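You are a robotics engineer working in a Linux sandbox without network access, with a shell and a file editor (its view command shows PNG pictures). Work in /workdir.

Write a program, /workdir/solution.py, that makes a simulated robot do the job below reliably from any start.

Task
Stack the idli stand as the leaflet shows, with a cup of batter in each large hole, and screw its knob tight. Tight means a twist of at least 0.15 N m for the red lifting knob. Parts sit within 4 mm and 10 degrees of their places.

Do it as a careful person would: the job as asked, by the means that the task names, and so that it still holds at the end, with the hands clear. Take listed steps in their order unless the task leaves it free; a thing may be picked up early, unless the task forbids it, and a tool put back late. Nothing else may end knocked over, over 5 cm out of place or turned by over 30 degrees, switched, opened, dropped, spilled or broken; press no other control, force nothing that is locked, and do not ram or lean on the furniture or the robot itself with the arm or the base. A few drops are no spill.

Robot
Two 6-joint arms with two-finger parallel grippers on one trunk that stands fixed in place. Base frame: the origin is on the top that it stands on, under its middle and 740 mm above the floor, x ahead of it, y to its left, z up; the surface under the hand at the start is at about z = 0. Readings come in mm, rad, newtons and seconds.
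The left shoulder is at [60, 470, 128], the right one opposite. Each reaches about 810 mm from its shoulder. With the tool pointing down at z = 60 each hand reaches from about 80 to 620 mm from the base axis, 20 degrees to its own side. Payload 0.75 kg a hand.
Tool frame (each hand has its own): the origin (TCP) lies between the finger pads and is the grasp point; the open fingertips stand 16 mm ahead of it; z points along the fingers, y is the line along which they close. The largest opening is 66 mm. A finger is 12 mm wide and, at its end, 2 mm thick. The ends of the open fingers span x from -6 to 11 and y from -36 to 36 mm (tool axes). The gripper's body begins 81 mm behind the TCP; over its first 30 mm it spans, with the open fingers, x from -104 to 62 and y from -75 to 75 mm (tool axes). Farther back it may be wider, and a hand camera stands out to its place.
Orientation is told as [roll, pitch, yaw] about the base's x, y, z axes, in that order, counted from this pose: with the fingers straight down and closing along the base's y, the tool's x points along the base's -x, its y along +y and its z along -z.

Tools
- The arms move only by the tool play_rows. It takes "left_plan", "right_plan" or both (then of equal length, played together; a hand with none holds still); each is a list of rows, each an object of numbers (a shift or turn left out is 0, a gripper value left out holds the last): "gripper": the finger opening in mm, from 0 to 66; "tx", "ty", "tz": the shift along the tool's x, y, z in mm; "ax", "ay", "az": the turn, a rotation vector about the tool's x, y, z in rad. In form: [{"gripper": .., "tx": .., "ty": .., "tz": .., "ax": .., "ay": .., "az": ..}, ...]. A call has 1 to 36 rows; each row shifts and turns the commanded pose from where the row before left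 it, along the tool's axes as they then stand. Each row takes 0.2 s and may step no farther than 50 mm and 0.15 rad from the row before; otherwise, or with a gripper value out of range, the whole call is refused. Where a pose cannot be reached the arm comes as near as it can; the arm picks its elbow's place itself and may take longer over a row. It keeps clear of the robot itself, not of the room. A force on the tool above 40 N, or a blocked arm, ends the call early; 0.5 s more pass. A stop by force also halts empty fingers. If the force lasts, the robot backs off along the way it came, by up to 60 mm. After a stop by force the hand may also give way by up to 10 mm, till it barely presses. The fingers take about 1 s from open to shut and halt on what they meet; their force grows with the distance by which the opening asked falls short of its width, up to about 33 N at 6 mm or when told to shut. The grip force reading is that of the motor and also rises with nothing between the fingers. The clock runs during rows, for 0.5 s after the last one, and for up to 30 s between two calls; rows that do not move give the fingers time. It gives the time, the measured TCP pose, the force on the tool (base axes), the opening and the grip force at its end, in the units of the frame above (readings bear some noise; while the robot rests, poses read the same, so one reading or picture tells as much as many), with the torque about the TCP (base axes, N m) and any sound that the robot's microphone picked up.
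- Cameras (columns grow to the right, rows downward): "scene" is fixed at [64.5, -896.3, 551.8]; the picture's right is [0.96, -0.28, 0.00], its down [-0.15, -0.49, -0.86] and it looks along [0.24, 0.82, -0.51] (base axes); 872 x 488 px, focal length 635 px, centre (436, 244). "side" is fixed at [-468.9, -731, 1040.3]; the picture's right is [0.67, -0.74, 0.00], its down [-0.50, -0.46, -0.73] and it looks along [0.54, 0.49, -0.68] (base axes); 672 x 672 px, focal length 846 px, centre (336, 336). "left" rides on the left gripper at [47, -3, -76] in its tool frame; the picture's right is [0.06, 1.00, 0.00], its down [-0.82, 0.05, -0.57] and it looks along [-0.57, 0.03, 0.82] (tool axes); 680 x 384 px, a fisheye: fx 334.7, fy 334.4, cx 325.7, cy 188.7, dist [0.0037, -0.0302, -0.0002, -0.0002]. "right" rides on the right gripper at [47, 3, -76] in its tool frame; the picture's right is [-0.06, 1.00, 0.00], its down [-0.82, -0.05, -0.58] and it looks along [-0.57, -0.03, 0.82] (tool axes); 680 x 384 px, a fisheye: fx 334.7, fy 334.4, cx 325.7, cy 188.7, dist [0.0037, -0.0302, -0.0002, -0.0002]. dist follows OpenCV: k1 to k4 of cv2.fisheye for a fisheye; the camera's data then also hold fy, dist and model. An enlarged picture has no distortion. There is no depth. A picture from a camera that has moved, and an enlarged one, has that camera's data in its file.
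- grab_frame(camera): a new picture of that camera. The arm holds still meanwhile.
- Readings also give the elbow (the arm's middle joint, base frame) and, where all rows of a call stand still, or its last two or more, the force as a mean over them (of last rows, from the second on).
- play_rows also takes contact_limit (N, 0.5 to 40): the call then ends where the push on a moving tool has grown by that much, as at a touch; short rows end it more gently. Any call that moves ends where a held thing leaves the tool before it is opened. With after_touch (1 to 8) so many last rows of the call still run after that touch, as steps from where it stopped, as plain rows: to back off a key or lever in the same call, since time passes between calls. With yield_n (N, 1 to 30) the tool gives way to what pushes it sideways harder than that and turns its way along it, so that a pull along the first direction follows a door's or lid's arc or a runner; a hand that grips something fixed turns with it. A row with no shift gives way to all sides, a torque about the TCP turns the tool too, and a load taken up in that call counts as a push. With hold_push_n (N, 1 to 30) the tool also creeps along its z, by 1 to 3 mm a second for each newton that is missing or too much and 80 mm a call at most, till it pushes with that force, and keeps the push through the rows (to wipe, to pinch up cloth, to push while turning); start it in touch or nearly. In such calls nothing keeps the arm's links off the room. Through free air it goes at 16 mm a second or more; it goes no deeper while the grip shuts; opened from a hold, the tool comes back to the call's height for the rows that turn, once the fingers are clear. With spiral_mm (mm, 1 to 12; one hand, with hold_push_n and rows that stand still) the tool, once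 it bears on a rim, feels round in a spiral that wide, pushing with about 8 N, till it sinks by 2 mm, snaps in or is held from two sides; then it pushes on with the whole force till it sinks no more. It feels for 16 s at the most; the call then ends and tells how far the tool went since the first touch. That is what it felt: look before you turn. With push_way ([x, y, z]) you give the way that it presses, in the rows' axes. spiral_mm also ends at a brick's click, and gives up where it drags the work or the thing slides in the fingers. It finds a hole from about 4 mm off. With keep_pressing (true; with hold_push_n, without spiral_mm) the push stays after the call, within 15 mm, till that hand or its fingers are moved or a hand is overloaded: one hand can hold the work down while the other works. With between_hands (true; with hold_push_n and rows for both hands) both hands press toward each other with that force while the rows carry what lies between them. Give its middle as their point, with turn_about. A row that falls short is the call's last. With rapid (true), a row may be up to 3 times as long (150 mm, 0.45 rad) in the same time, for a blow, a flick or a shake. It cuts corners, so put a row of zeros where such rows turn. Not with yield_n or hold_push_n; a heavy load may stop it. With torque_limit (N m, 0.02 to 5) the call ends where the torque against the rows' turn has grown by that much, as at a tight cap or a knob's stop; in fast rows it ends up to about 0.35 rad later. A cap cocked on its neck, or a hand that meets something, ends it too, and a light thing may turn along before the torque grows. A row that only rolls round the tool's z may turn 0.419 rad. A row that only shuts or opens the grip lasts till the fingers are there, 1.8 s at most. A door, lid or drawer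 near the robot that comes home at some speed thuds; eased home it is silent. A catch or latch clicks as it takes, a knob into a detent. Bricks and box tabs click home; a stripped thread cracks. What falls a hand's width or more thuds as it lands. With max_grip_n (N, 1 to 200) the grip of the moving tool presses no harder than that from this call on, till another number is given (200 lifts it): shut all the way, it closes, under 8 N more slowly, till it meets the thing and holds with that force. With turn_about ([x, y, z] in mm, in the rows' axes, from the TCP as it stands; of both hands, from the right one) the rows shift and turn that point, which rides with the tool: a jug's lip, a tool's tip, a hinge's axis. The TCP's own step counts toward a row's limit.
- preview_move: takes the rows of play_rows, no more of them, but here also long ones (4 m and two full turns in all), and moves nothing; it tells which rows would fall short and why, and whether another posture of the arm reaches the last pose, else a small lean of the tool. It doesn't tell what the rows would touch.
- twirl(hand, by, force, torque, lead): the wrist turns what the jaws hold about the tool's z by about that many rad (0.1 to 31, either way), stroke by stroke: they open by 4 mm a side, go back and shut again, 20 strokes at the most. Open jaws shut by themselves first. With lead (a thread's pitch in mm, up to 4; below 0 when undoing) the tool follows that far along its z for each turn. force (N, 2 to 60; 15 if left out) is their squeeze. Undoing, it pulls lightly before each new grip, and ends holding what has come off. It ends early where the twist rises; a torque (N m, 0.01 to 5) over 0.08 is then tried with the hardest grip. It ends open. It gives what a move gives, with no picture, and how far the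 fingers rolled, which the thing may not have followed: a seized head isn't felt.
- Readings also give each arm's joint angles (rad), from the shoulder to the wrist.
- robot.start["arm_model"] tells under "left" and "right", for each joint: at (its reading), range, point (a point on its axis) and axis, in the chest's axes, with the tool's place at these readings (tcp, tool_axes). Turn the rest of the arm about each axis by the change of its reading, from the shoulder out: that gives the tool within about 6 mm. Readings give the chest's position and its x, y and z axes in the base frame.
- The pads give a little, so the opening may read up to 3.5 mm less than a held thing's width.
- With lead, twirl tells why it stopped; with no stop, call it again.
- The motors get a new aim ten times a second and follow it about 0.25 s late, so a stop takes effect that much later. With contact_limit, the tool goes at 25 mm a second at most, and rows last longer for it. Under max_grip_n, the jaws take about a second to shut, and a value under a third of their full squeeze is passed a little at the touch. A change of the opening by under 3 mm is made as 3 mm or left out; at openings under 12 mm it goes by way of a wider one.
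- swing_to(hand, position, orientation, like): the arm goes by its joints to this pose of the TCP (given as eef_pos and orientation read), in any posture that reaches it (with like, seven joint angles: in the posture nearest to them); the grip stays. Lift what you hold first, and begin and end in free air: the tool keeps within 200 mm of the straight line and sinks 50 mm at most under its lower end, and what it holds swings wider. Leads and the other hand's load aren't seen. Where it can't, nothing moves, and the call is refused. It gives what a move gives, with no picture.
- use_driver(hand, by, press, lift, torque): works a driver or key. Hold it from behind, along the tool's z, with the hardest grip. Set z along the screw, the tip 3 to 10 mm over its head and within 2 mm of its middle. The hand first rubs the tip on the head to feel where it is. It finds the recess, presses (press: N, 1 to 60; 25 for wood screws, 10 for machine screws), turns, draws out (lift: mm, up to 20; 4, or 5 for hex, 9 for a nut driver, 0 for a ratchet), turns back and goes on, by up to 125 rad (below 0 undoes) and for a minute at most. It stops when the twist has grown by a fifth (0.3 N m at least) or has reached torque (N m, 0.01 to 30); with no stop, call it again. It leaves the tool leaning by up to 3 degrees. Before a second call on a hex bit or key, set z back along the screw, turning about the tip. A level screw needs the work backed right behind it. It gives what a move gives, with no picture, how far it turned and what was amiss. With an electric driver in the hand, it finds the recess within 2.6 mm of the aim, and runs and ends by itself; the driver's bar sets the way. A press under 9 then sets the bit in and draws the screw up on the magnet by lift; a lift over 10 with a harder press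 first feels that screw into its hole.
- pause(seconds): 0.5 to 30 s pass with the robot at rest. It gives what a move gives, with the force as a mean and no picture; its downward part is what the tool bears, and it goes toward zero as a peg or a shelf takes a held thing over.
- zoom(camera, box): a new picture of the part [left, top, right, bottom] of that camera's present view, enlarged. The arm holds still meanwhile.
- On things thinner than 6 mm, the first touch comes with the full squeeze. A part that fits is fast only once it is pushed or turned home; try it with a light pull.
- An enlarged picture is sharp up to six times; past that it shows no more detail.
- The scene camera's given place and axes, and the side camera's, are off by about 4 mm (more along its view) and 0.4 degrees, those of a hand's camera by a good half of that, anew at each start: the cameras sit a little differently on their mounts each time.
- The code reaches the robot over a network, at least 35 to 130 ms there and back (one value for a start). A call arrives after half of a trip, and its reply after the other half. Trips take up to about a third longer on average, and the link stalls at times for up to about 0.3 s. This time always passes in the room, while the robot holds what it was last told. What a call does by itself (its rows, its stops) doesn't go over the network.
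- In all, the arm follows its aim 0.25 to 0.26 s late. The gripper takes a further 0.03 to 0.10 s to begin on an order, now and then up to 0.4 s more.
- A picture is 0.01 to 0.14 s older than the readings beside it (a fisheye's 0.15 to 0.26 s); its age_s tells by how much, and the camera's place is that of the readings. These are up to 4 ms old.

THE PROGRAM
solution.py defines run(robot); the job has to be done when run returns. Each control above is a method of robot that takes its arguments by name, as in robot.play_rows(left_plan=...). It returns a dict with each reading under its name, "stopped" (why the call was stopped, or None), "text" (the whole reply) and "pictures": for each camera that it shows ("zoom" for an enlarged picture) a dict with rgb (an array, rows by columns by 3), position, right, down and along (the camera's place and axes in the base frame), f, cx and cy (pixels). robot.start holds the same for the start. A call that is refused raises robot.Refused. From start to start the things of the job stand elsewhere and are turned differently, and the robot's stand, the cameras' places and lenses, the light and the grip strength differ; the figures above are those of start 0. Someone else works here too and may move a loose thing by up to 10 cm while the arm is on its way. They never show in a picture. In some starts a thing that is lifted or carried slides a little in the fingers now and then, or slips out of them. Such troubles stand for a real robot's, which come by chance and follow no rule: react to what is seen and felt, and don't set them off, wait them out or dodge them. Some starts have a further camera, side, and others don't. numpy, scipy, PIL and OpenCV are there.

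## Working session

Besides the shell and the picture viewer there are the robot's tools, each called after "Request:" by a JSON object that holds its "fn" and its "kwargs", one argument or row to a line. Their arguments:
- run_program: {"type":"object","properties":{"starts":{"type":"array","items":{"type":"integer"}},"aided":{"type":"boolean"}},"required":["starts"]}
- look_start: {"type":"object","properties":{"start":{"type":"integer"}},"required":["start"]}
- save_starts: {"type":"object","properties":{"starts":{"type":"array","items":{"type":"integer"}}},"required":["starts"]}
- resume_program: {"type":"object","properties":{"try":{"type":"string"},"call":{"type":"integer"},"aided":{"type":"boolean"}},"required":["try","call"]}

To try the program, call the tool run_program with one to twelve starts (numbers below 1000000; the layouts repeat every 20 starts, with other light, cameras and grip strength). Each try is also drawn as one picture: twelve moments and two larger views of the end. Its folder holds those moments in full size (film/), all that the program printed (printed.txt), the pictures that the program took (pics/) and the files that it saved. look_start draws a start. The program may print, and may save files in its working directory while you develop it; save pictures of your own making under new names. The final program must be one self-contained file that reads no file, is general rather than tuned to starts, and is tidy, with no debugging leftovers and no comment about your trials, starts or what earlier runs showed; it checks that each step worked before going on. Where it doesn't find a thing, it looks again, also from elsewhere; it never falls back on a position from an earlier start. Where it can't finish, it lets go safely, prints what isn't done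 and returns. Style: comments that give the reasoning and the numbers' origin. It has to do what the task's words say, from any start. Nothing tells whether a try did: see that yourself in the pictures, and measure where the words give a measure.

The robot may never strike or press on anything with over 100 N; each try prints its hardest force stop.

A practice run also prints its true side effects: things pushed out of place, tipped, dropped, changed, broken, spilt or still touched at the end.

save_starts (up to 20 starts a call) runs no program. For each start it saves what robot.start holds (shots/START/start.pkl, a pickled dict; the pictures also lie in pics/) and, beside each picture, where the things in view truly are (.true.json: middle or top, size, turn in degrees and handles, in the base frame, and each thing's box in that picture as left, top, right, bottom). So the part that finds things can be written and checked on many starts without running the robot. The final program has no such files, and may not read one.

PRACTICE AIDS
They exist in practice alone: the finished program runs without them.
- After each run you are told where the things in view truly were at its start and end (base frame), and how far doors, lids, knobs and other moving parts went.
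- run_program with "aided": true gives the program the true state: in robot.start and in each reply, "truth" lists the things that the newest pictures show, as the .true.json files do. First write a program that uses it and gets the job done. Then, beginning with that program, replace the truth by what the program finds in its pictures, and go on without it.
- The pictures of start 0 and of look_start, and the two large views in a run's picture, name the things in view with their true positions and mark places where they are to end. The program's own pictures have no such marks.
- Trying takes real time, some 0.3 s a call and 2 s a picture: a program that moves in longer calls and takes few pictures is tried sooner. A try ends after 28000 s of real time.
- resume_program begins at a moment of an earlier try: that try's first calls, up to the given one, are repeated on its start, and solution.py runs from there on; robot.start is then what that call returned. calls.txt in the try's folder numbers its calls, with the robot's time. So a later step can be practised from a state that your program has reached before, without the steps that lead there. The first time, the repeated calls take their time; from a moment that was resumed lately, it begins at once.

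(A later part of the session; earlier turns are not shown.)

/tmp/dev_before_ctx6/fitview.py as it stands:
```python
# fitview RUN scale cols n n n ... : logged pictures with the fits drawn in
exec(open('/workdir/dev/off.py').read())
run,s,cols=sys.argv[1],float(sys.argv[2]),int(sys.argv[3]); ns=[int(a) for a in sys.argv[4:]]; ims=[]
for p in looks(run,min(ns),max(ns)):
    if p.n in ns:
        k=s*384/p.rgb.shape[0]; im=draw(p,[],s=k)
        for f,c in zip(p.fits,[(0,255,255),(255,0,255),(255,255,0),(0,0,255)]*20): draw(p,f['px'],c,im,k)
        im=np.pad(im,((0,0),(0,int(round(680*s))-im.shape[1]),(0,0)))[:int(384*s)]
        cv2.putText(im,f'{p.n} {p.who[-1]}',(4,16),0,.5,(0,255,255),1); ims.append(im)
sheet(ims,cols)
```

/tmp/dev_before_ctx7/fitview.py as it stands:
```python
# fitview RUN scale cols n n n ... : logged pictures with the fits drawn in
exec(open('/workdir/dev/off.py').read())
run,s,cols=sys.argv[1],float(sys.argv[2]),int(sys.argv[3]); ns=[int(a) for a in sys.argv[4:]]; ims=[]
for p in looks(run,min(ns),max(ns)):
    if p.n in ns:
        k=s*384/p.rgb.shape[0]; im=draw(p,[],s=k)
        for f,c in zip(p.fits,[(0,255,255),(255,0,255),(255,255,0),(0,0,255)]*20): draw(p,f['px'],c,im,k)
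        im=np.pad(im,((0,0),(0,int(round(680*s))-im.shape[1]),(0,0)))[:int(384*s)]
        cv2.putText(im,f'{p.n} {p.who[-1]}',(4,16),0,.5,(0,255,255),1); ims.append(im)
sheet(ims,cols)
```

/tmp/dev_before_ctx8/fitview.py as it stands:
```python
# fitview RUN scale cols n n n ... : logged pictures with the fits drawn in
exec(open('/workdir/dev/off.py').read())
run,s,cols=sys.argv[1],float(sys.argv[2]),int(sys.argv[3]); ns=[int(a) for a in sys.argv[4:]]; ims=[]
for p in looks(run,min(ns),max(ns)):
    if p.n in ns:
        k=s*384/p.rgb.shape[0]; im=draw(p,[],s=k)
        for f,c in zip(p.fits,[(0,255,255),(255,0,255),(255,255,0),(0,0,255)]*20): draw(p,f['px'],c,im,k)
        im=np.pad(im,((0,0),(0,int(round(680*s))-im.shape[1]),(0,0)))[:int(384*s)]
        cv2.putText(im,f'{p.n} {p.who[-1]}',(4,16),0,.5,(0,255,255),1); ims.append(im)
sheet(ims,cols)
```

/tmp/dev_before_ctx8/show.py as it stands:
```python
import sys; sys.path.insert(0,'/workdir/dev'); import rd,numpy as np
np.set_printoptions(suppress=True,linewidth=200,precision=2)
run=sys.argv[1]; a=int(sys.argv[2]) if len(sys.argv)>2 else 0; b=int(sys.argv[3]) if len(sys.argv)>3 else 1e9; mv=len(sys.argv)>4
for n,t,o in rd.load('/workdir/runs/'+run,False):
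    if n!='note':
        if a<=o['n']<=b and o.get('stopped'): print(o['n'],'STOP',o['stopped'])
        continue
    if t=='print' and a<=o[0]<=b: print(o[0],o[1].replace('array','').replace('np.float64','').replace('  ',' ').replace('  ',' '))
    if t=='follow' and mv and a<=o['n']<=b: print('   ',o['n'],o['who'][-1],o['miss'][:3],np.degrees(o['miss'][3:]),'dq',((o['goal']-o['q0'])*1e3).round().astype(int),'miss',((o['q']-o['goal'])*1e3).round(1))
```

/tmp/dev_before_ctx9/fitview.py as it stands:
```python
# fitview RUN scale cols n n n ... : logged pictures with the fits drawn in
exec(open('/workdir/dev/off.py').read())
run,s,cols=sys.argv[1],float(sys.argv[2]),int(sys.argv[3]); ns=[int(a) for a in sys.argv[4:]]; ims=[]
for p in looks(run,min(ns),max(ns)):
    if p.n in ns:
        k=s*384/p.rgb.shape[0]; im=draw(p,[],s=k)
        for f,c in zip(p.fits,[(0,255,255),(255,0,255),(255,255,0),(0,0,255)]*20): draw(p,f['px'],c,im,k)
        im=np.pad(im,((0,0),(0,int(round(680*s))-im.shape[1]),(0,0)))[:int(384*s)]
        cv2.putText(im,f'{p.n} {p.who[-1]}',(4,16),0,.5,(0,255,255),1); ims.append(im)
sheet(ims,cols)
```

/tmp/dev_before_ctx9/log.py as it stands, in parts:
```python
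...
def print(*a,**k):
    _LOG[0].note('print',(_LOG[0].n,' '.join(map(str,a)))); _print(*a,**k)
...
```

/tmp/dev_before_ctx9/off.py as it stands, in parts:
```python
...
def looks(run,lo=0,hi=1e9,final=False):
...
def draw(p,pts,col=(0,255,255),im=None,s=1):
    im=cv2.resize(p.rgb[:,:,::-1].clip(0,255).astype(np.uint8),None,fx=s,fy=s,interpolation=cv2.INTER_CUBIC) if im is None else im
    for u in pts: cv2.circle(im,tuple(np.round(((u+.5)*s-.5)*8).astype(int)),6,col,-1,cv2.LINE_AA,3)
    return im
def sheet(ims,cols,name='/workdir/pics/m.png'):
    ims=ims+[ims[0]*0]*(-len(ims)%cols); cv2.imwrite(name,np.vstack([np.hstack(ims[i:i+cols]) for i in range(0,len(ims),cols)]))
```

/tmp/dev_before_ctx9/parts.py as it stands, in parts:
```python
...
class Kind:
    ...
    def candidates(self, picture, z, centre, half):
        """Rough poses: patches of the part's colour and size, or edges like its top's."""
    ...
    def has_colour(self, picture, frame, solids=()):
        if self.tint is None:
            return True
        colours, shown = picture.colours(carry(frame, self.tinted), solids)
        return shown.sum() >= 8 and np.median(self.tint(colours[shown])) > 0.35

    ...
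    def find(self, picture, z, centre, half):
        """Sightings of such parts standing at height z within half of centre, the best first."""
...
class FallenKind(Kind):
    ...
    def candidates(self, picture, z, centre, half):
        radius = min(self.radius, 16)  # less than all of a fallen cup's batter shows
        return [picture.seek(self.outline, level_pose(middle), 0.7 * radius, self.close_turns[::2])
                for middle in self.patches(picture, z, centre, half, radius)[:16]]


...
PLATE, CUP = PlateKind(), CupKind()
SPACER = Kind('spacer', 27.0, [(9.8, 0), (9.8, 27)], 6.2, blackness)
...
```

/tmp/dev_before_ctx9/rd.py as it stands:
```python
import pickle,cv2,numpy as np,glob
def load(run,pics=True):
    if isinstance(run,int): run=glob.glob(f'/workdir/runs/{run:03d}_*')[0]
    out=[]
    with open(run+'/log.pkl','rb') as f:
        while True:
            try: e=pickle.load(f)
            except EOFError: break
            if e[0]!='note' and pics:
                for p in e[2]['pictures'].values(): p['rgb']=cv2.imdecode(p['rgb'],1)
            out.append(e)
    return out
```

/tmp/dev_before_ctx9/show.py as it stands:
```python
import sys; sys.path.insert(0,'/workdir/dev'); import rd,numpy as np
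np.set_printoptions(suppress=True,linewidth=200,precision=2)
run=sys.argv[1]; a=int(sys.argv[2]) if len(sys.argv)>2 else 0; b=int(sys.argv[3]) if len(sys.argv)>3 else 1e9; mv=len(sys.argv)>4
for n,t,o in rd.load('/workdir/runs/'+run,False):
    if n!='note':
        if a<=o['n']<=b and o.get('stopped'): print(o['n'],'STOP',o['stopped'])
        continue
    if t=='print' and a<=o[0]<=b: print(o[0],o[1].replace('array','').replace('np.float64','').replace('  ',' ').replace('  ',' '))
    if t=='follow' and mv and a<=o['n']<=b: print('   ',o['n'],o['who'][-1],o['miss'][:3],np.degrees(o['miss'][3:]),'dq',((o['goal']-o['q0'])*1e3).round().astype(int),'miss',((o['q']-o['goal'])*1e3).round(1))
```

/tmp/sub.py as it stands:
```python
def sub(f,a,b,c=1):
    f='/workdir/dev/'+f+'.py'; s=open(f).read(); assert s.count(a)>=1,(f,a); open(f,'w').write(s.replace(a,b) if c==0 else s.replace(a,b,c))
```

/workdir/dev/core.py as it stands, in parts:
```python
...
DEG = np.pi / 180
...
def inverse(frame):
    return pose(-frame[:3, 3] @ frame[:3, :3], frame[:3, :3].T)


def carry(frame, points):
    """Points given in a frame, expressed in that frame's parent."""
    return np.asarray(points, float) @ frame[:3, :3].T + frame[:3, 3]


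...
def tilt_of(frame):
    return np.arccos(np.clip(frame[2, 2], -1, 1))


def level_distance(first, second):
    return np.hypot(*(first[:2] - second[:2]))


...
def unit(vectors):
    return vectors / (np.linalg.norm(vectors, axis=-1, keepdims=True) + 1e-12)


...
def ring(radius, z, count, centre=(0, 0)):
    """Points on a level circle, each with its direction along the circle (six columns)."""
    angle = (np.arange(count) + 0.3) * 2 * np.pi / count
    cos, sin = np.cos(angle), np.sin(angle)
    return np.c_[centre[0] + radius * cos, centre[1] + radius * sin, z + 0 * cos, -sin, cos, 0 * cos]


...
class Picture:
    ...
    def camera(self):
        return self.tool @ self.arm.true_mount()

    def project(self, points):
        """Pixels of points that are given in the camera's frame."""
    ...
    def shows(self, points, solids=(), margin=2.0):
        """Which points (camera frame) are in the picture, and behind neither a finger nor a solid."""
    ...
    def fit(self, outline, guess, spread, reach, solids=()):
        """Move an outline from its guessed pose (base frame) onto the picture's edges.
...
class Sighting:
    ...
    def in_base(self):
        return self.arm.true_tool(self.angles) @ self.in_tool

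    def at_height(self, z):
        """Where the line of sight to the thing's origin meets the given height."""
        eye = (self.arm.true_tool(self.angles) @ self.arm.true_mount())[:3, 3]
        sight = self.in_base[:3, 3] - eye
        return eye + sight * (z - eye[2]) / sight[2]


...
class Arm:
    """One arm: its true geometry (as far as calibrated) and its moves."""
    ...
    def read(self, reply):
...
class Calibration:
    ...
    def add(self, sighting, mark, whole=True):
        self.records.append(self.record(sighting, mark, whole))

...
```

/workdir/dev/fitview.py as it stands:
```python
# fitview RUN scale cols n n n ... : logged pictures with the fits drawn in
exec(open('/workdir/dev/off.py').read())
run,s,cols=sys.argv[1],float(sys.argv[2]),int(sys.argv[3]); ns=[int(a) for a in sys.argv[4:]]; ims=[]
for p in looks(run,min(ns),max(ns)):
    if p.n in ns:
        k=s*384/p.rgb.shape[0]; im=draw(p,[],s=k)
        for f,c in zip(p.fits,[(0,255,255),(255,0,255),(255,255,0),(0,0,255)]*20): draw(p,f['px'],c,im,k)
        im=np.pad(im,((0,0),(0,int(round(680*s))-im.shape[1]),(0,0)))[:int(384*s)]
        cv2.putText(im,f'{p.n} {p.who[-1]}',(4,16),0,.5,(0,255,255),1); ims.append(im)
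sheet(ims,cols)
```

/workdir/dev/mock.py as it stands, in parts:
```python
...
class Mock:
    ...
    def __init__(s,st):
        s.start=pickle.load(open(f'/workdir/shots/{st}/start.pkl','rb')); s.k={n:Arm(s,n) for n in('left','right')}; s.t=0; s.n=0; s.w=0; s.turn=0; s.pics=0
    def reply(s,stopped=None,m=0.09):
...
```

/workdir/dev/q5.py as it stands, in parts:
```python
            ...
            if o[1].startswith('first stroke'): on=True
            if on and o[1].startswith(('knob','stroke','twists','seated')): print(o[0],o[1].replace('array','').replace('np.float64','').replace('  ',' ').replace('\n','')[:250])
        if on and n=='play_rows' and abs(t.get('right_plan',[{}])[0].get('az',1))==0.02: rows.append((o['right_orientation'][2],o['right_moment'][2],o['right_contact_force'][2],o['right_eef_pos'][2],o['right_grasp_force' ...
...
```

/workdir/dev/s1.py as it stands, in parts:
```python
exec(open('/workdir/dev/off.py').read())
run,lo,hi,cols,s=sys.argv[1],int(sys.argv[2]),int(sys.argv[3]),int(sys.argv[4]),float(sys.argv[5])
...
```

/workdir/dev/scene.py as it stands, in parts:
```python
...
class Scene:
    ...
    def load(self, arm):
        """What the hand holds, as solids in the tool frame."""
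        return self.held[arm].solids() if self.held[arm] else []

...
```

View /workdir/pics/m66.png

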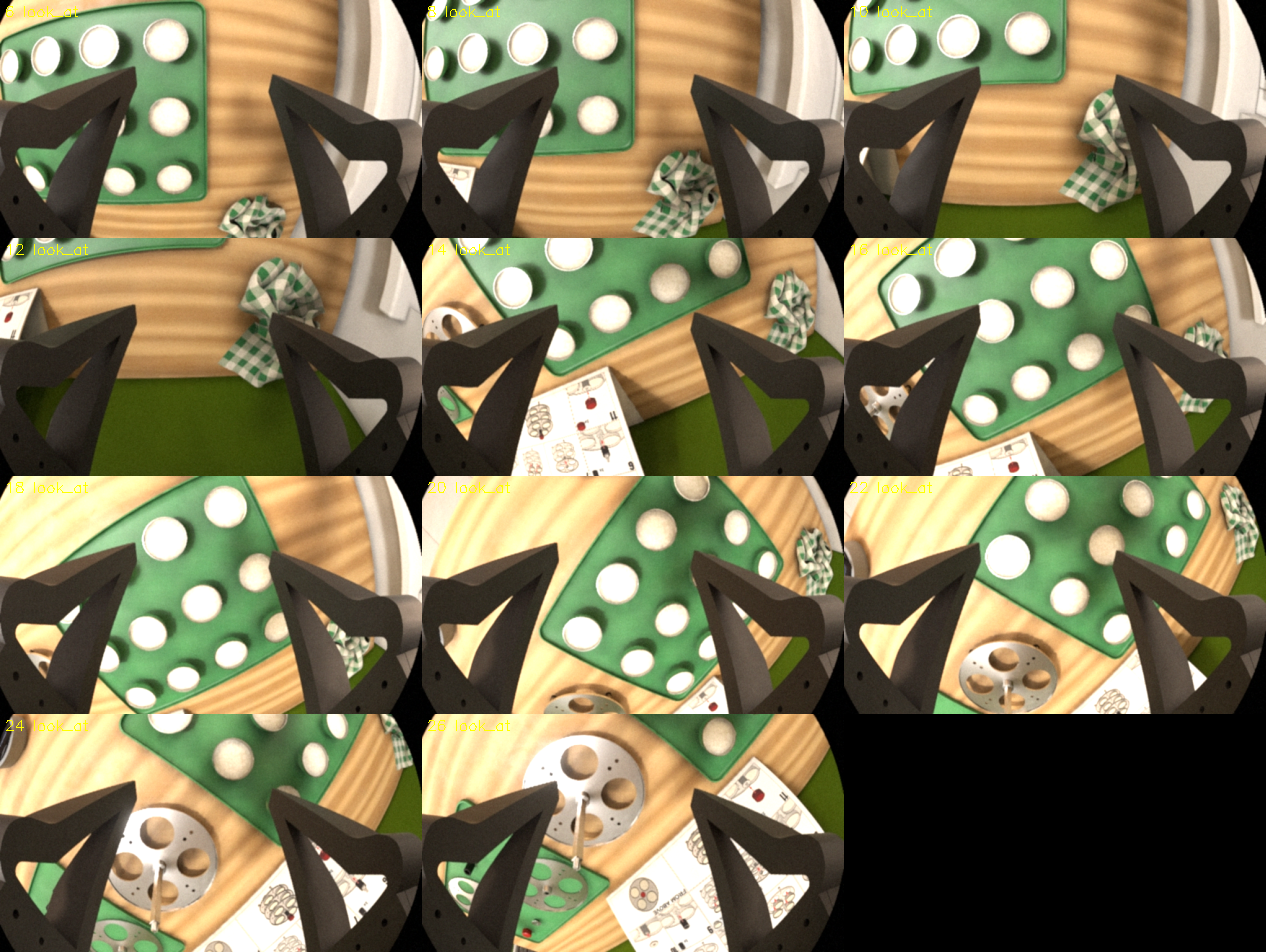

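View /workdir/pics/m.png

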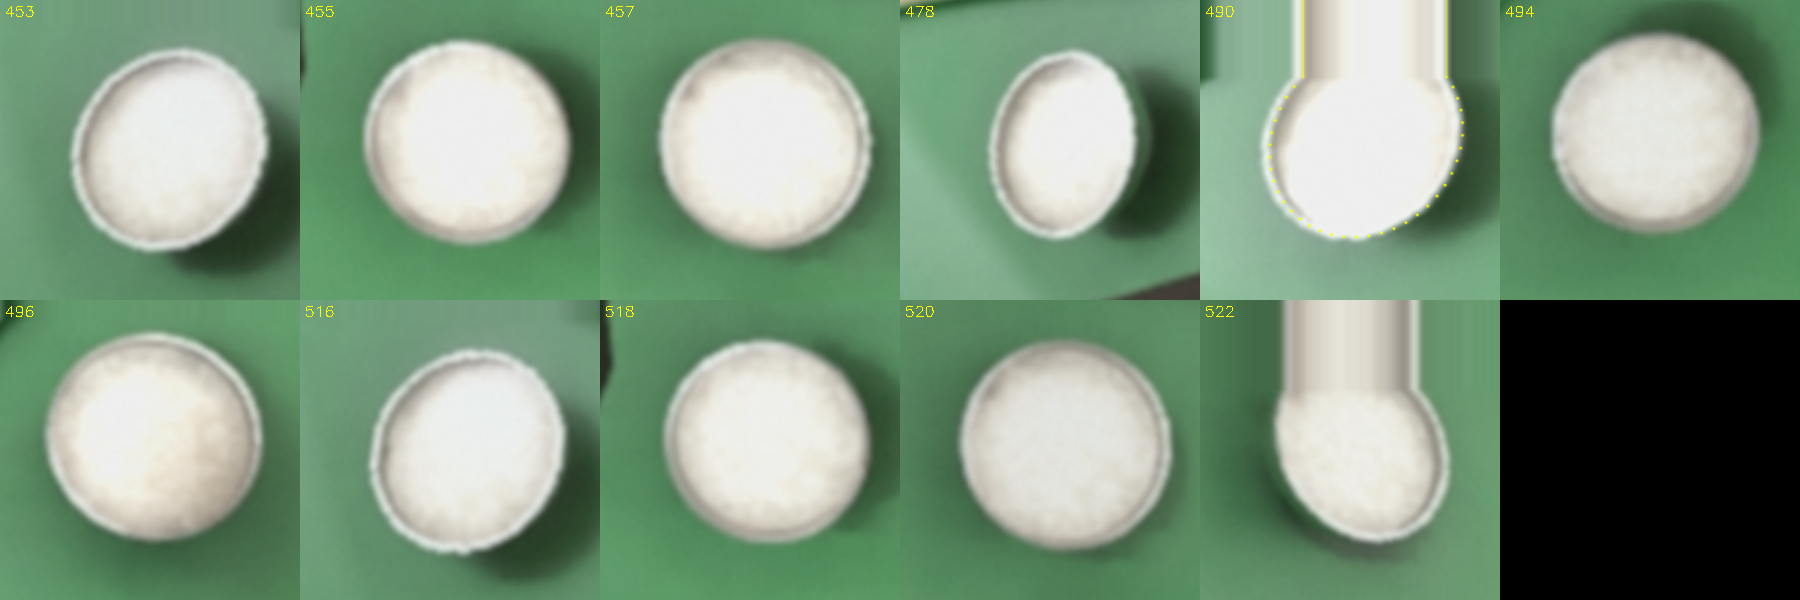

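```bash
cd /workdir; cat > /tmp/c2.py <<'E'
exec(open('/workdir/dev/off.py').read())
def dbg(*a): pass
P=np.array([238,273,34.]); ims=[]
for p in looks('024_start67',450,524):
    if p.fisheye is None or not p.shows(carry(inverse(p.camera),P[None]))[0]: continue
    eye=p.camera[:3,3]; C=[g for g in CUP.candidates(p,34,eye,260) if level_distance(g[:3,3],P)<30]
    for g in C:
        s=p.fit(CUP.outline,g,CUP.spread,CUP.radius**.45)
        print(p.n,g[:2,3].round(),round(unit(eye-g[:3,3])[2],2),round(np.linalg.norm(eye-P)),CUP.has_colour(p,g),s and (round(s.match,2),round(s.cover,2),s.at_height(34)[:2].round(1)))
        u=p.project(carry(inverse(p.camera),P[None]))[0]; im=draw(p,[],s=4)
        draw(p,p.project(carry(s.frame,CUP.top[:,:3])),(0,0,255),im,4); ims.append(cv2.getRectSubPix(im,(360,360),tuple((u*4).astype(float))))
    if not C: print(p.n,'no candidate')
sheet(ims[:8],4)
for p in looks('024_start66',0,27):
    F=PLATE.find(p,14,p.camera[:3,3]+120*p.camera[:3,2],260)
    C=[p.fit(PLATE.outline,g,PLATE.spread,PLATE.radius**.45) for g in PLATE.candidates(p,14,p.camera[:3,3]+120*p.camera[:3,2],260)]
    print(p.n,[(s.in_base[:3,3].round(),round(s.match,2),round(s.cover,2)) for s in C if s and s.match>.4])
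E
python3 /tmp/c2.py 2>&1 | sed 's/np.float64//g; s/array//g'
```

```text
453 [234. 276.] 0.93 299 True ((0.69), (0.69), ([234.8, 275.9]))
455 [237. 276.] 0.97 287 True ((0.62), (0.62), ([235.6, 276.3]))
457 [236. 277.] 0.98 281 True ((0.67), (0.67), ([235.5, 276.5]))
478 [236. 277.] 0.82 337 True ((0.6), (0.54), ([234.9, 275.1]))
490 [228. 282.] 0.92 296 True ((0.88), (0.62), ([236.4, 277.6]))
494 [236. 278.] 0.97 288 True ((0.62), (0.62), ([237.1, 278.1]))
496 [235. 279.] 0.98 281 True ((0.62), (0.62), ([236.4, 278.5]))
516 [234. 276.] 0.93 297 True ((0.65), (0.65), ([235.3, 275.7]))
518 [237. 279.] 0.97 287 True ((0.65), (0.65), ([236., 278.]))
520 [235. 278.] 0.98 281 True ((0.6), (0.6), ([235.9, 276.7]))
522 [228. 277.] 0.87 316 True ((0.65), (0.42), ([231. , 277.9]))
6 [(([460., 394.,  19.]), (0.41), (0.31))]
8 []
10 []
12 []
14 []
16 []
18 []
20 [(([371., 182.,  28.]), (0.47), (0.42))]
22 [(([345., -10.,  30.]), (0.72), (0.67)), (([431., 402.,  26.]), (0.45), (0.35)), (([355., 356.,  29.]), (0.4), (0.29))]
24 [(([345.,  -8.,  34.]), (0.77), (0.6)), (([351.,  61.,  19.]), (0.41), (0.4)), (([380., 295.,  39.]), (0.44), (0.25)), (([451., 304.,  34.]), (0.41), (0.32))]
26 [(([346.,  -6.,  33.]), (0.76), (0.59)), (([352.,  64.,  26.]), (0.5), (0.44)), (([ 434., -152.,   18.]), (0.42), (0.36)), (([385., 212.,  44.]), (0.48), (0.19))]
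```

View /workdir/pics/m.png

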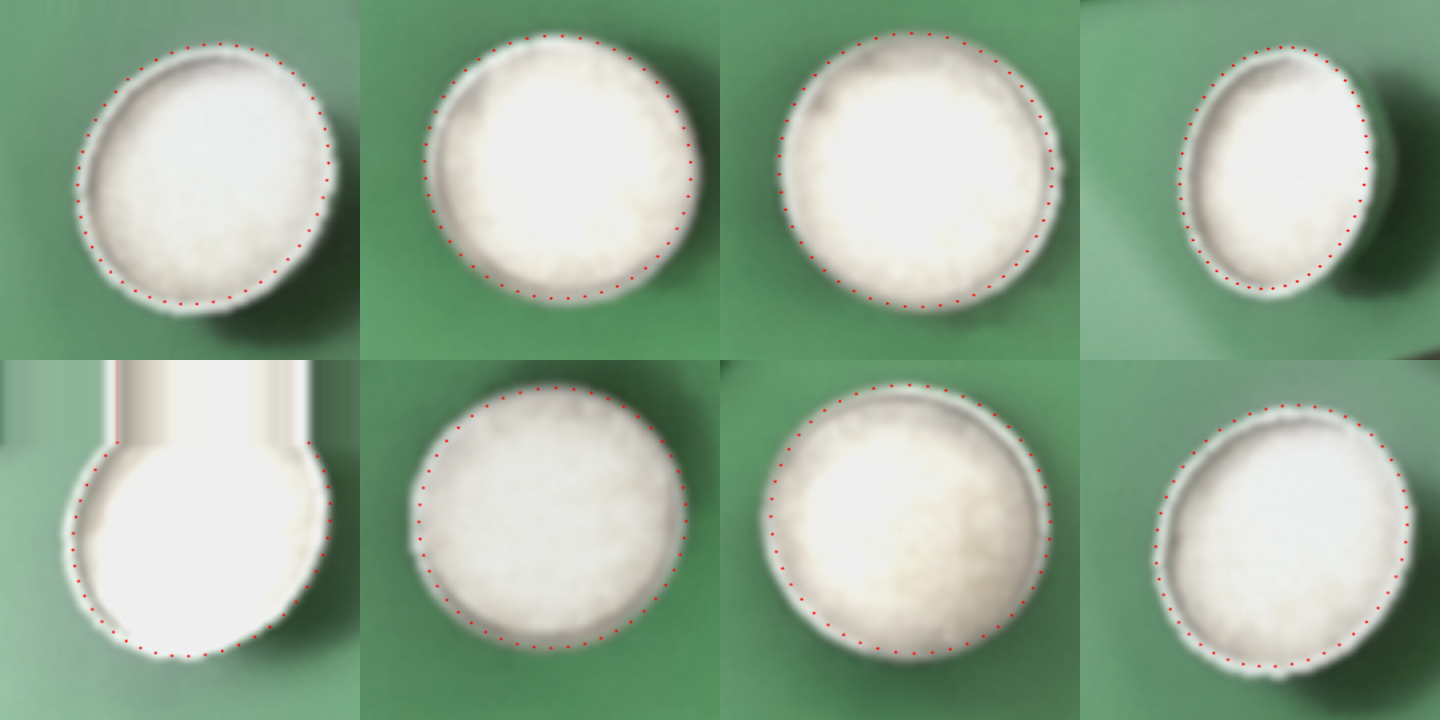

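```bash
cd /workdir; cat > dev/v1.py <<'E'
# cup find statistics over logged surveys
exec(open('/workdir/dev/off.py').read())
import json,glob
def dbg(*a): pass
def truth(st,word):
    th=set()
    for f in glob.glob(f'/workdir/shots/{st%20}/pics/*.true.json'):
        for t in json.load(open(f))['things']:
            if word in t['name']: th.add(tuple(t['centre'][:2]))
    return np.array(sorted(th))
if __name__=='__main__':
  V=[(28.8,.05),(29.4,.05),(29.4,4),(29.4,10),(29.8,4)]
  for run in sys.argv[1:]:
    T=truth(int(run.split('start')[1]),'cup'); res={v:([],[]) for v in V}
    for p in looks(run,0,51,final=True):
        if 'first' not in p.who: continue
        eye=p.camera[:3,3]
        for g in CUP.candidates(p,34,eye,260):
            if unit(eye-g[:3,3])[2]<.64 or not CUP.has_colour(p,g): continue
            for v in V:
                R=ring(v[0],0,48); s=p.fit(lambda e:R,g,[6,6,v[1],.001,.001,.001],CUP.radius**.45)
                if s and s.cover>.3 and s.cover/s.match>.6:
                    x=s.at_height(34)[:2]; true=np.linalg.norm(T-x,axis=1).min()<15 or (200<x[0]<490 and 100<x[1]<490)
                    res[v][not true].append(s.match)
    print(run[:3]+run[-2:],' | '.join(f'{len(a)} {np.percentile(a,10):.2f} {np.median(a):.2f} f{max(b,default=0):.2f}' for a,b in res.values()),flush=True)
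E
R=$(ls runs | grep -E "^(017|020|024)_" | grep -v 020_start56); (python3 dev/v1.py $(echo $R | cut -d' ' -f1-16) > /tmp/a.txt 2>&1 &  python3 dev/v1.py $(echo $R | cut -d' ' -f17-) > /tmp/b.txt 2>&1; wait); cat /tmp/a.txt /tmp/b.txt
```

```text
01720 49 0.70 0.86 f0.47 | 48 0.56 1.00 f0.44 | 48 0.87 1.00 f0.42 | 48 0.92 1.00 f0.43 | 48 0.68 1.00 f0.44
01723 54 0.68 0.85 f0.50 | 53 0.50 0.98 f0.60 | 53 0.76 1.00 f0.53 | 53 0.92 1.00 f0.63 | 52 0.58 1.00 f0.57
01725 53 0.65 0.80 f0.57 | 53 0.55 0.90 f0.51 | 53 0.73 0.96 f0.51 | 54 0.76 0.98 f0.51 | 53 0.61 0.96 f0.56
01726 54 0.71 0.88 f0.59 | 54 0.49 0.99 f0.69 | 54 0.85 0.99 f0.69 | 54 0.90 1.00 f0.67 | 54 0.62 0.98 f0.67
01727 51 0.67 0.82 f0.56 | 51 0.60 0.83 f0.54 | 51 0.77 0.96 f0.58 | 51 0.83 0.98 f0.60 | 51 0.69 0.94 f0.52
01728 49 0.68 0.90 f0.69 | 49 0.53 0.98 f0.61 | 49 0.83 1.00 f0.64 | 51 0.92 1.00 f0.58 | 51 0.62 1.00 f0.56
01729 50 0.71 0.85 f0.62 | 50 0.52 0.91 f0.62 | 50 0.75 0.98 f0.66 | 50 0.90 1.00 f0.62 | 50 0.62 0.96 f0.63
01730 52 0.59 0.83 f0.56 | 52 0.53 0.82 f0.51 | 54 0.66 0.92 f0.46 | 55 0.73 0.94 f0.52 | 53 0.60 0.88 f0.48
02041 49 0.66 0.88 f0.54 | 50 0.52 0.91 f0.55 | 50 0.81 0.97 f0.58 | 49 0.88 1.00 f0.61 | 51 0.60 0.94 f0.55
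02042 52 0.67 0.85 f0.67 | 50 0.61 0.90 f0.76 | 50 0.83 0.96 f0.64 | 51 0.85 0.98 f0.67 | 50 0.71 0.96 f0.70
02044 54 0.67 0.82 f0.52 | 54 0.56 0.83 f0.59 | 54 0.65 0.90 f0.59 | 55 0.72 0.94 f0.62 | 54 0.55 0.86 f0.54
02051 55 0.61 0.79 f0.54 | 54 0.49 0.89 f0.56 | 54 0.83 0.98 f0.62 | 53 0.85 1.00 f0.62 | 54 0.67 0.95 f0.67
02052 45 0.60 0.83 f0.61 | 45 0.51 0.82 f0.55 | 45 0.77 0.96 f0.58 | 45 0.88 1.00 f0.58 | 45 0.55 0.93 f0.52
02053 52 0.64 0.81 f0.65 | 52 0.54 0.79 f0.63 | 52 0.73 0.96 f0.60 | 52 0.75 0.98 f0.58 | 52 0.69 0.93 f0.65
02054 50 0.62 0.81 f0.62 | 53 0.56 0.86 f0.58 | 53 0.83 0.98 f0.58 | 53 0.92 1.00 f0.62 | 53 0.65 0.98 f0.56
02055 45 0.65 0.81 f0.54 | 44 0.53 0.98 f0.50 | 44 0.75 1.00 f0.56 | 43 0.90 1.00 f0.52 | 43 0.61 0.98 f0.60
02057 46 0.71 0.87 f0.53 | 47 0.60 0.81 f0.60 | 47 0.73 0.92 f0.69 | 47 0.77 0.96 f0.67 | 46 0.66 0.90 f0.61
02058 47 0.63 0.85 f0.57 | 46 0.60 0.79 f0.56 | 47 0.66 0.94 f0.53 | 47 0.83 0.98 f0.50 | 47 0.61 0.88 f0.55
02059 51 0.67 0.84 f0.50 | 50 0.56 0.95 f0.52 | 51 0.74 1.00 f0.50 | 51 0.88 1.00 f0.52 | 51 0.61 1.00 f0.52
02453 53 0.62 0.81 f0.69 | 53 0.57 0.82 f0.65 | 54 0.73 0.96 f0.61 | 53 0.79 0.98 f0.62 | 52 0.68 0.93 f0.61
02456 49 0.59 0.75 f0.46 | 49 0.54 0.73 f0.52 | 49 0.60 0.95 f0.52 | 49 0.64 0.96 f0.53 | 48 0.51 0.83 f0.52
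02457 42 0.62 0.85 f0.58 | 46 0.57 0.80 f0.53 | 46 0.75 0.93 f0.60 | 46 0.81 0.96 f0.57 | 46 0.66 0.88 f0.59
02460 49 0.65 0.79 f0.46 | 50 0.60 0.85 f0.50 | 50 0.75 0.96 f0.52 | 50 0.79 0.99 f0.52 | 50 0.64 0.92 f0.50
02461 49 0.71 0.85 f0.59 | 48 0.59 0.93 f0.54 | 49 0.79 0.98 f0.59 | 49 0.85 1.00 f0.54 | 49 0.64 0.98 f0.58
02463 55 0.59 0.83 f0.52 | 55 0.52 0.79 f0.52 | 55 0.78 0.94 f0.56 | 55 0.81 0.96 f0.60 | 54 0.63 0.95 f0.50
02465 50 0.65 0.83 f0.65 | 52 0.56 1.00 f0.64 | 52 0.79 1.00 f0.61 | 52 0.88 1.00 f0.61 | 52 0.56 1.00 f0.63
02466 50 0.54 0.74 f0.62 | 51 0.42 0.69 f0.61 | 50 0.49 0.82 f0.55 | 50 0.61 0.92 f0.62 | 50 0.44 0.82 f0.62
02467 52 0.58 0.81 f0.59 | 53 0.50 0.90 f0.52 | 52 0.76 0.98 f0.52 | 51 0.89 0.98 f0.56 | 50 0.67 0.96 f0.60
02468 48 0.68 0.85 f0.61 | 48 0.56 1.00 f0.61 | 49 0.85 1.00 f0.68 | 49 0.94 1.00 f0.61 | 48 0.71 1.00 f0.65
02469 50 0.67 0.83 f0.58 | 49 0.55 0.79 f0.65 | 49 0.77 0.94 f0.62 | 48 0.79 0.97 f0.62 | 50 0.67 0.83 f0.67
02470 48 0.64 0.81 f0.65 | 48 0.58 0.88 f0.59 | 48 0.72 0.89 f0.57 | 49 0.79 0.95 f0.51 | 49 0.59 0.88 f0.55
```

```bash
cd /workdir; cat > dev/v2.py <<'E'
# plate find statistics over logged surveys
__name__='x'; exec(open('/workdir/dev/v1.py').read())
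for run in sys.argv[1:]:
    st=int(run.split('start')[1]); B=truth(st,'base'); T=truth(st,'plate'); out={'L':[],'R':[],'P':[],'F':[]}
    for p in looks(run,0,51,final=True):
        if 'first' not in p.who: continue
        eye=p.camera[:3,3]
        for g in PLATE.candidates(p,14,eye+120*p.camera[:3,2],260):
            if unit(eye-g[:3,3])[2]<.64: continue
            s=p.fit(PLATE.outline,g,PLATE.spread,PLATE.radius**.45)
            if not s or s.cover<.4: continue
            x=s.in_base[:3,3]
            if np.linalg.norm(B-x[:2],axis=1).min()<35: out[p.arm.name[0].upper()].append(round(100*s.match))
            elif np.linalg.norm(T-x[:2],axis=1).min()<35: out['P'].append(round(100*s.match))
            elif s.match>.6: out['F'].append((round(100*s.match),*x.round().astype(int).tolist(),round(tilt_of(s.in_base)/DEG)))
    print(run[:3]+run[-2:],'L',out['L'],'R',out['R'],'P',len(out['P']),min(out['P'],default=0),'F',sorted(out['F'])[::-1][:3],flush=True)
E
R=$(ls runs | grep -E "^(017|020|024)_" | grep -v 020_start56); (python3 dev/v2.py $(echo $R | cut -d' ' -f1-16) > /tmp/a2.txt 2>&1 &  python3 dev/v2.py $(echo $R | cut -d' ' -f17-) > /tmp/b2.txt 2>&1; wait); cat /tmp/a2.txt /tmp/b2.txt
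```

```text
01720 L [84, 89, 89] R [86, 93, 92] P 13 90 F []
01723 L [] R [46, 42] P 13 94 F [(99, 306, 7, 24, 0), (96, 306, 7, 24, 0), (94, 306, 8, 26, 1)]
01725 L [84, 83, 82] R [93, 90, 92] P 13 94 F []
01726 L [81, 91] R [] P 13 86 F [(89, 306, 24, 23, 1), (89, 305, 23, 26, 2), (89, 304, 22, 26, 0)]
01727 L [85, 85, 88] R [88, 92, 90] P 12 89 F []
01728 L [83, 87, 87] R [84, 94, 95] P 13 90 F []
01729 L [86, 93, 91] R [87, 92, 88] P 13 93 F []
01730 L [79, 80, 78] R [82, 95, 91] P 11 87 F []
02041 L [82, 88, 86] R [78, 85, 88] P 12 56 F []
02042 L [85, 91, 91] R [87, 92, 93] P 13 92 F []
02044 L [83, 89, 95] R [78, 88, 90] P 14 88 F []
02051 L [82, 88, 86] R [87, 93, 92] P 13 90 F []
02052 L [87, 86, 84] R [89, 93, 94] P 13 93 F []
02053 L [81, 85, 80] R [85, 92, 92] P 10 93 F []
02054 L [91, 89, 81] R [92, 90, 90, 87] P 8 90 F []
02055 L [82, 90, 87] R [81, 94, 94] P 11 89 F []
02057 L [88, 92, 92] R [84, 85, 82] P 12 92 F []
02058 L [83, 91, 92] R [79, 89, 85] P 11 82 F []
02059 L [79, 82, 86, 83] R [84, 90, 87] P 14 91 F []
02453 L [83, 82, 83] R [86, 92, 89] P 10 92 F []
02456 L [93, 90, 87] R [89, 93, 90] P 10 92 F []
02457 L [90, 91, 87] R [85, 86, 88] P 12 94 F []
02460 L [86, 87, 87] R [88, 91, 92] P 14 48 F []
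02461 L [83, 85, 88] R [85, 90, 91] P 14 94 F []
02463 L [82, 82, 78] R [81, 91, 93] P 13 91 F []
02465 L [84, 90, 87] R [95, 94, 95] P 14 51 F []
02466 L [77, 81, 79] R [78, 93, 93] P 13 94 F []
02467 L [80, 85, 81] R [80, 92, 90] P 12 87 F []
02468 L [85, 88, 89] R [87, 88, 91] P 13 73 F []
02469 L [85, 92, 88] R [88, 90, 90] P 13 90 F []
02470 L [80, 86, 80] R [75, 89, 92] P 10 86 F []
```

```bash
cd /workdir; python3 dev/fitview.py 024_start66 0.8 2 68 70 92 96; cat > /tmp/c3.py <<'E'
import sys; sys.path.insert(0,'/workdir/dev'); import rd,numpy as np,glob,re
np.set_printoptions(suppress=True,precision=1,linewidth=200)
for n,t,o in rd.load('/workdir/runs/024_start66',False):
    if n=='note' and t=='fit' and 60<=o['n']<=100 and o['match']>.7: print(o['n'],o['who'][-1],o['base'][:3,3],round(np.degrees(np.arctan2(o['base'][1,0],o['base'][0,0]))))
    if n=='note' and t=='follow' and 61<=o['n']<=72: print('  move',o['n'],o['tool'][:3,3],o['who'][-2:])
S=[]
for r in sorted(glob.glob('/workdir/runs/02[04]*')+glob.glob('/workdir/runs/017*')):
    last=None; out=[]
    for n,t,o in rd.load(r,False):
        if n=='note' and t=='print':
            if o[1].startswith('circle'):
                v=[float(x) for x in re.findall(r'[\d.]+',o[1].replace('np.float64',''))]
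                if len(v)==3 and v[0]>.6: S.append(v)
            if o[1].startswith('search') and 'None' not in o[1]: out.append((o[0],o[1][7:90]))
    if out: print(r[-11:],out[:1])
S=np.array(S); print(np.percentile(S,[0,5,50,95,100],axis=0).round(2).tolist())
E
python3 /tmp/c3.py
```

```text
60 bring_stand_near [220.    3.6  43.2] 105
  move 61 [219.3   0.5 129.4] ['land', 'line_to']
  move 62 [220.3   0.7 123.4] ['bring_stand_near', 'line_to']
  move 65 [224.  -13.4 167.8] ['bring_stand_near', 'line_to']
  move 66 [225.4 -12.7 184.3] ['travel', 'line_to']
  move 67 [219.4  -3.  200.6] ['travel', 'line_to']
68 sight_stand [219.7   3.   23.7] 106
  move 69 [206.1 -44.4 140.8] ['travel', 'line_to']
  move 71 [211.6 -10.6 140.3] ['travel', 'line_to']
  move 72 [218.    9.2 156.7] ['travel', 'line_to']
92 sight_stand [276.  -32.3  23.9] 97
96 sight_stand [276.  -32.7  23.8] 97
99 sight_stand [275.4 -33.1  24. ] 97
017_start20 [(128, 'cup [239.548 197.378  76.626] [array([243.71102918, 195.79836399,  34.        ])]')]
017_start26 [(223, 'plate [ 423.594 -218.712   40.167] [array([ 422.93973847, -219.72768729,    7.     ')]
017_start27 [(117, 'cup [231.335 185.384  33.985] [array([268.84882703, 171.42413419,  34.        ])]')]
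017_start28 [(435, 'spacer [ 253.858 -275.486   30.993] [array([ 254.31822041, -276.06571888,   31.    ')]
017_start30 [(220, 'plate [ 406.41  -239.974    7.12 ] [array([ 340.97557657, -239.3681832 ,    7.     ')]
020_start42 [(182, "cup [448.403 180.62   34.039] [('cup', [357.7, 200.2, 34.0], 0)]")]
020_start44 [(224, "plate [ 419.618 -190.991   43.26 ] [('plate', [419.9, -192.4, 7.0], -1)]")]
020_start53 [(273, "cup [336.857 183.745 139.063] [('cup', [340.3, 185.5, 34.0], 0)]")]
020_start57 [(370, "cup [463.82  461.638  34.   ] [('cup', [467.4, 370.0, 34.0], 0)]")]
024_start53 [(162, "cup [364.365 131.829  33.99 ] [('cup', [269.3, 143.8, 34.0], 0)]")]
024_start57 [(137, "cup [367.453 183.229  33.911] [('cup', [324.6, 215.1, 34.0], 0)]")]
024_start63 [(161, "cup [249.857 278.064  33.984] [('cup', [450.4, 474.9, 34.0], 0)]")]
024_start65 [(355, "plate [ 303.194 -391.882    7.   ] [('plate', [368.8, -372.9, 7.0], -2)]")]
024_start68 [(127, "cup [229.842 201.221  34.022] [('cup', [259.5, 199.2, 34.0], 0)]")]
024_start69 [(348, "plate [ 285.646 -401.315    7.049] [('plate', [347.6, -345.1, 7.0], -1)]")]
024_start70 [(337, "spacer [ 234.924 -244.345   31.014] [('spacer', [296.6, -283.9, 31.0], 0)]")]
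[[0.67, 0.49, 0.0], [0.79, 0.55, 0.0], [0.9, 0.65, 0.7], [0.96, 0.78, 1.2], [0.99, 0.82, 1.7]]
```

View /workdir/pics/m.png

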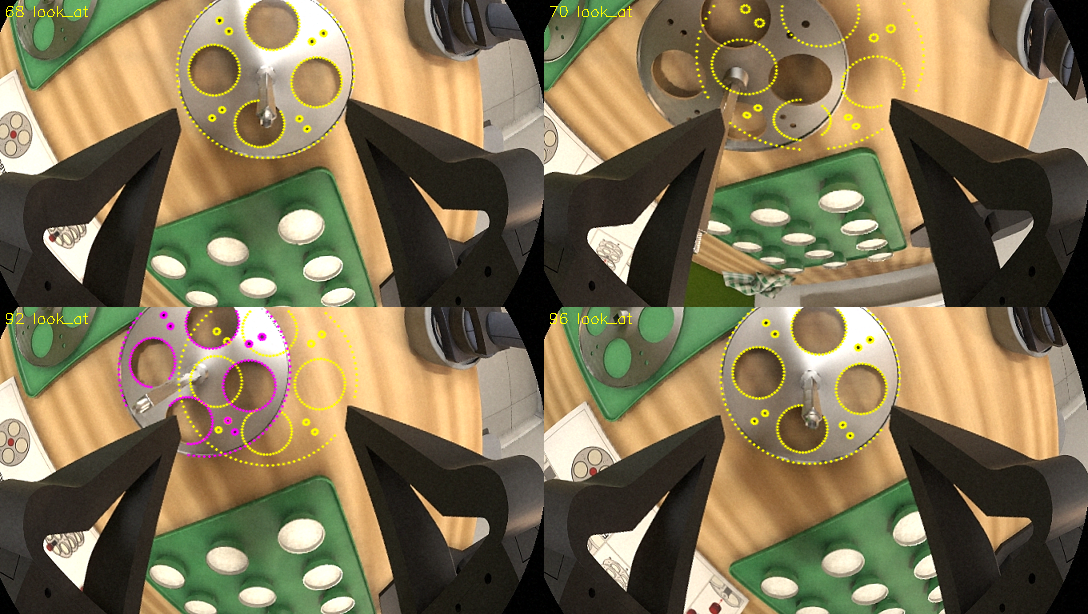

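```bash
cd /workdir; cat dev/faults.py; cat dev/build.py; sed -i 's/V=\[.*/V=[(28.8,10),(28.8,20),(29.4,10),(29.4,20)]/' dev/v1.py; python3 dev/v1.py 024_start66 024_start56 024_start67 017_start30 020_start44 020_start42 017_start26
for k in spacer washer knob; do echo -n "$k: "; for r in runs/024_* runs/020_*; do python3 dev/show.py $(basename $r) 0 60 2>/dev/null | grep "groups $k" | python3 -c "
import sys,re
l=sys.stdin.readline(); g=eval(l.split('$k')[1]); print(''.join(str(min(x[0],9)) for x in g),end=' ')"; done; echo; done
```

```text
# ---- dev only: the program drops parts itself, mid-carry
_approach=Job.approach; _F={'n':0}
def _ap(s,arm,hover,sight):
    if 'plan' not in _F:
        g=np.random.default_rng(int(abs(s.left.robot.start['left_eef_pos'][0]*1000+s.left.robot.start['right_eef_pos'][1]*77)))
        _F['plan']={int(g.choice([0,1,2,3,6,7,8,9])):g.uniform(0.1,.6), int(g.choice([4,10,16])):g.uniform(0,.4), int(g.choice([14,15,17,18])):g.uniform(0.2,1)}; _F['g']=g; _F['done']=set()
    k=len(_F['done'])
    if k in _F['plan']:
        share=_F['plan'].pop(k); goal=hover(); R=s.scene.route(arm,goal); P=[arm.tool]+R
        L=np.cumsum([0]+[np.linalg.norm(a[:3,3]-b[:3,3])+1 for a,b in zip(P,P[1:])]); d=share*L[-1]
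        for i,T in enumerate(R):
            if L[i+1]<d: arm.line_to(T,20)
            else: arm.line_to(arm.way(arm.tool,T)((d-L[i])/(L[i+1]-L[i])),20); break
        T=arm.tool
        try: arm.line_to(shifted(pose(T[:3,3],tool_axes(heading(T),(lean_of(T)+_F['g'].uniform(0,25))*DEG)),UP*4),10)
        except Setback: pass
        h=s.scene.held[arm]; print('INJECT',h.kind.name,round(share,2),carry(arm.tool,h.point).round(),'off post',round(level_distance(carry(arm.tool,h.point),s.scene.stand.tip[:3,3])))
        arm.grip(66); raise Setback('injected drop')
    return _approach(s,arm,hover,sight)
Job.approach=_ap
_persist=Job.persist
def _ps(s,name,arm,step):
    _persist(s,name,arm,step)
    if 'done' in _F: _F['done'].add(name)
Job.persist=_ps
TRIES=6
import sys
open('/workdir/solution.py','w').write('\n'.join(open('/workdir/dev/'+p+'.py').read() for p in sys.argv[1:]))
02466 50 0.63 0.94 f0.55 | 51 0.67 0.94 f0.54 | 50 0.61 0.92 f0.62 | 51 0.69 0.94 f0.57
02456 49 0.72 0.98 f0.50 | 49 0.68 0.98 f0.55 | 49 0.64 0.96 f0.53 | 49 0.68 0.97 f0.50
02467 53 0.86 1.00 f0.58 | 52 0.88 0.98 f0.58 | 51 0.89 0.98 f0.56 | 52 0.88 0.98 f0.59
01730 52 0.71 0.94 f0.50 | 53 0.71 0.96 f0.58 | 55 0.73 0.94 f0.52 | 53 0.79 0.96 f0.52
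02044 56 0.71 0.94 f0.54 | 55 0.77 0.96 f0.58 | 55 0.72 0.94 f0.62 | 55 0.74 0.96 f0.62
02042 52 0.84 0.97 f0.64 | 52 0.83 0.98 f0.67 | 51 0.85 0.98 f0.67 | 51 0.83 0.98 f0.70
01726 54 0.92 1.00 f0.56 | 54 0.92 1.00 f0.59 | 54 0.90 1.00 f0.67 | 54 0.93 1.00 f0.65
spacer: 544 544 544 544 444 444 544 555 434 333 333 543 222 444 443 444 443 544 444 544 544 544 433 444 
washer: 5 72 6 6 62 72 62 722 7 7 62 72 6 72 5 62 62 4 5 82 7 62 7 53 
knob: 5 5 5 6 5 5 6 5 5 5 5 5 6 6 6 5 5 4 7 5 5 5 5 7 
```

```bash
cd /workdir; cat > dev/v3.py <<'E'
# plates in the start pictures: true and false matches
__name__='x'; exec(open('/workdir/dev/v1.py').read())
TR=[];FA=[]
for d in sorted(glob.glob('/workdir/shots/*')):
    st=int(d.split('/')[-1]); r=_R(); r.start=pickle.load(open(d+'/start.pkl','rb')); T=np.vstack([truth(st,'base'),truth(st,'plate')])
    for n in ('left','right'):
        p=Arm(r,n).whole_picture; eye=p.camera[:3,3]
        for s in PLATE.find(p,14,eye+120*p.camera[:3,2],260):
            x=s.in_base[:3,3]
            (TR if np.linalg.norm(T-x[:2],axis=1).min()<50 else FA).append((round(s.match,2),round(s.cover,2),st,n,*x.round().tolist(),round(tilt_of(s.in_base)/DEG)))
print(len(TR),np.percentile([t[0] for t in TR],[0,10,50])); print(sorted(FA)[::-1][:10])
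E
python3 dev/v3.py | sed 's/np.float64//g'
```

```text
186 [0.7  0.87 0.93]
[]
```

```bash
cd /workdir; grep -n "z spread\|spread = \|seen.match < 0.8\|def list_parts\|def set_stand_up" dev/parts.py dev/survey.py dev/job.py; ls /tmp/sub.py; cat > dev/v4.py <<'E'
# spacer/knob/washer find statistics over logged surveys
__name__='x'; exec(open('/workdir/dev/v1.py').read())
import re
kind=globals()[sys.argv[1]]
for run in sys.argv[2:]:
    G=[o[1] for n,t,o in rd.load('/workdir/runs/'+run,False) if n=='note' and t=='print' and o[1].startswith('groups '+kind.name)][0]
    T=np.array([g[1:] for g in eval(G.split(kind.name)[1])][:3 if kind is SPACER else 1]); V=[.05,10]; res={v:([],[]) for v in V}; veto=0
    for p in looks(run,0,51,final=True):
        if 'first' not in p.who or p.arm.name=='left': continue
        eye=p.camera[:3,3]; best={v:{} for v in V}
        for g in kind.candidates(p,kind.rest,eye,260):
            if unit(eye-g[:3,3])[2]<.64: continue
            if not kind.has_colour(p,g): continue
            for v in V:
                s=p.fit(kind.outline,g,[6,6,v,.001,.001,.001],kind.radius**.45)
                if s and s.cover/(s.match+1e-9)>.6 and kind.has_colour(p,s.in_base):
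                    d=np.linalg.norm(T-s.at_height(kind.rest)[:2],axis=1)
                    if d.min()<8: best[v][d.argmin()]=max(best[v].get(d.argmin(),0),s.match)
                    elif d.min()>25: res[v][1].append(s.match)
        for v in V: res[v][0].extend(best[v].values())
    print(run[:3]+run[-2:],' | '.join(f'{len(a)} ok{sum(x>.7 for x in a)} {np.percentile(a,10):.2f} {np.median(a):.2f} f{max(b,default=0):.2f}' for a,b in res.values()),flush=True)
E
python3 dev/v4.py SPACER 020_start41 024_start66 024_start67 024_start68 024_start69 020_start58 & python3 dev/v4.py KNOB 020_start41 024_start66 020_start53 > /tmp/k.txt;  python3 dev/v4.py WASHER 020_start41 024_start66 020_start53 024_start53 >> /tmp/k.txt; wait; cat /tmp/k.txt
```

```text
dev/parts.py:33:    spread = np.array([6, 6, 0.05, 0.001, 0.001, 0.001])  # too small to tell height and tilt from afar
dev/parts.py:45:        self.close_spread = np.array([3, 3, 3, 0.03, 0.03, 0.001]) if self.walls else self.spread
dev/parts.py:137:    spread = close_spread = np.array([6, 6, 0.05, 0.001, 0.001, 0.3])
dev/parts.py:199:    spread = np.array([20, 20, 15, 0.08, 0.08, 0.1])  # its outline tells its whole pose
dev/parts.py:205:        self.close_spread = np.array([3, 3, 3, 0.06, 0.06, 0.06])
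dev/parts.py:219:        self.close_spread = np.array([3, 3, 3, 0.001, 0.001, 0.001])
dev/survey.py:45:            if seen.match < 0.8:  # true plates match better; the leaflet's drawings reach 0.73
dev/survey.py:98:            mark.height, mark.height_spread = height, 0.2
dev/job.py:266:    def set_stand_up(self):
/tmp/sub.py
02041 12 ok8 0.58 0.73 f0.59 | 12 ok11 0.74 0.93 f0.61
02466 12 ok12 0.94 1.00 f0.59 | 12 ok12 0.94 0.99 f0.68
02467 11 ok11 0.72 0.97 f0.47 | 11 ok11 0.90 0.98 f0.46
02468 12 ok11 0.72 0.94 f0.62 | 12 ok11 0.74 0.96 f0.57
02469 11 ok10 0.71 0.82 f0.57 | 11 ok10 0.74 0.93 f0.55
02058 13 ok8 0.53 0.71 f0.46 | 13 ok10 0.56 0.92 f0.47
02041 5 ok5 0.99 1.00 f0.00 | 5 ok5 1.00 1.00 f0.00
02466 5 ok5 1.00 1.00 f0.00 | 5 ok5 1.00 1.00 f0.00
02053 5 ok5 0.93 1.00 f0.00 | 5 ok5 0.93 1.00 f0.00
02041 6 ok6 0.86 0.92 f0.67 | 6 ok6 0.81 0.88 f0.67
02466 7 ok7 0.87 0.92 f0.78 | 7 ok7 0.81 0.92 f0.77
02053 5 ok4 0.71 0.83 f0.81 | 5 ok5 0.75 0.86 f0.78
02453 5 ok5 0.88 0.94 f0.74 | 5 ok5 0.90 0.94 f0.77
```

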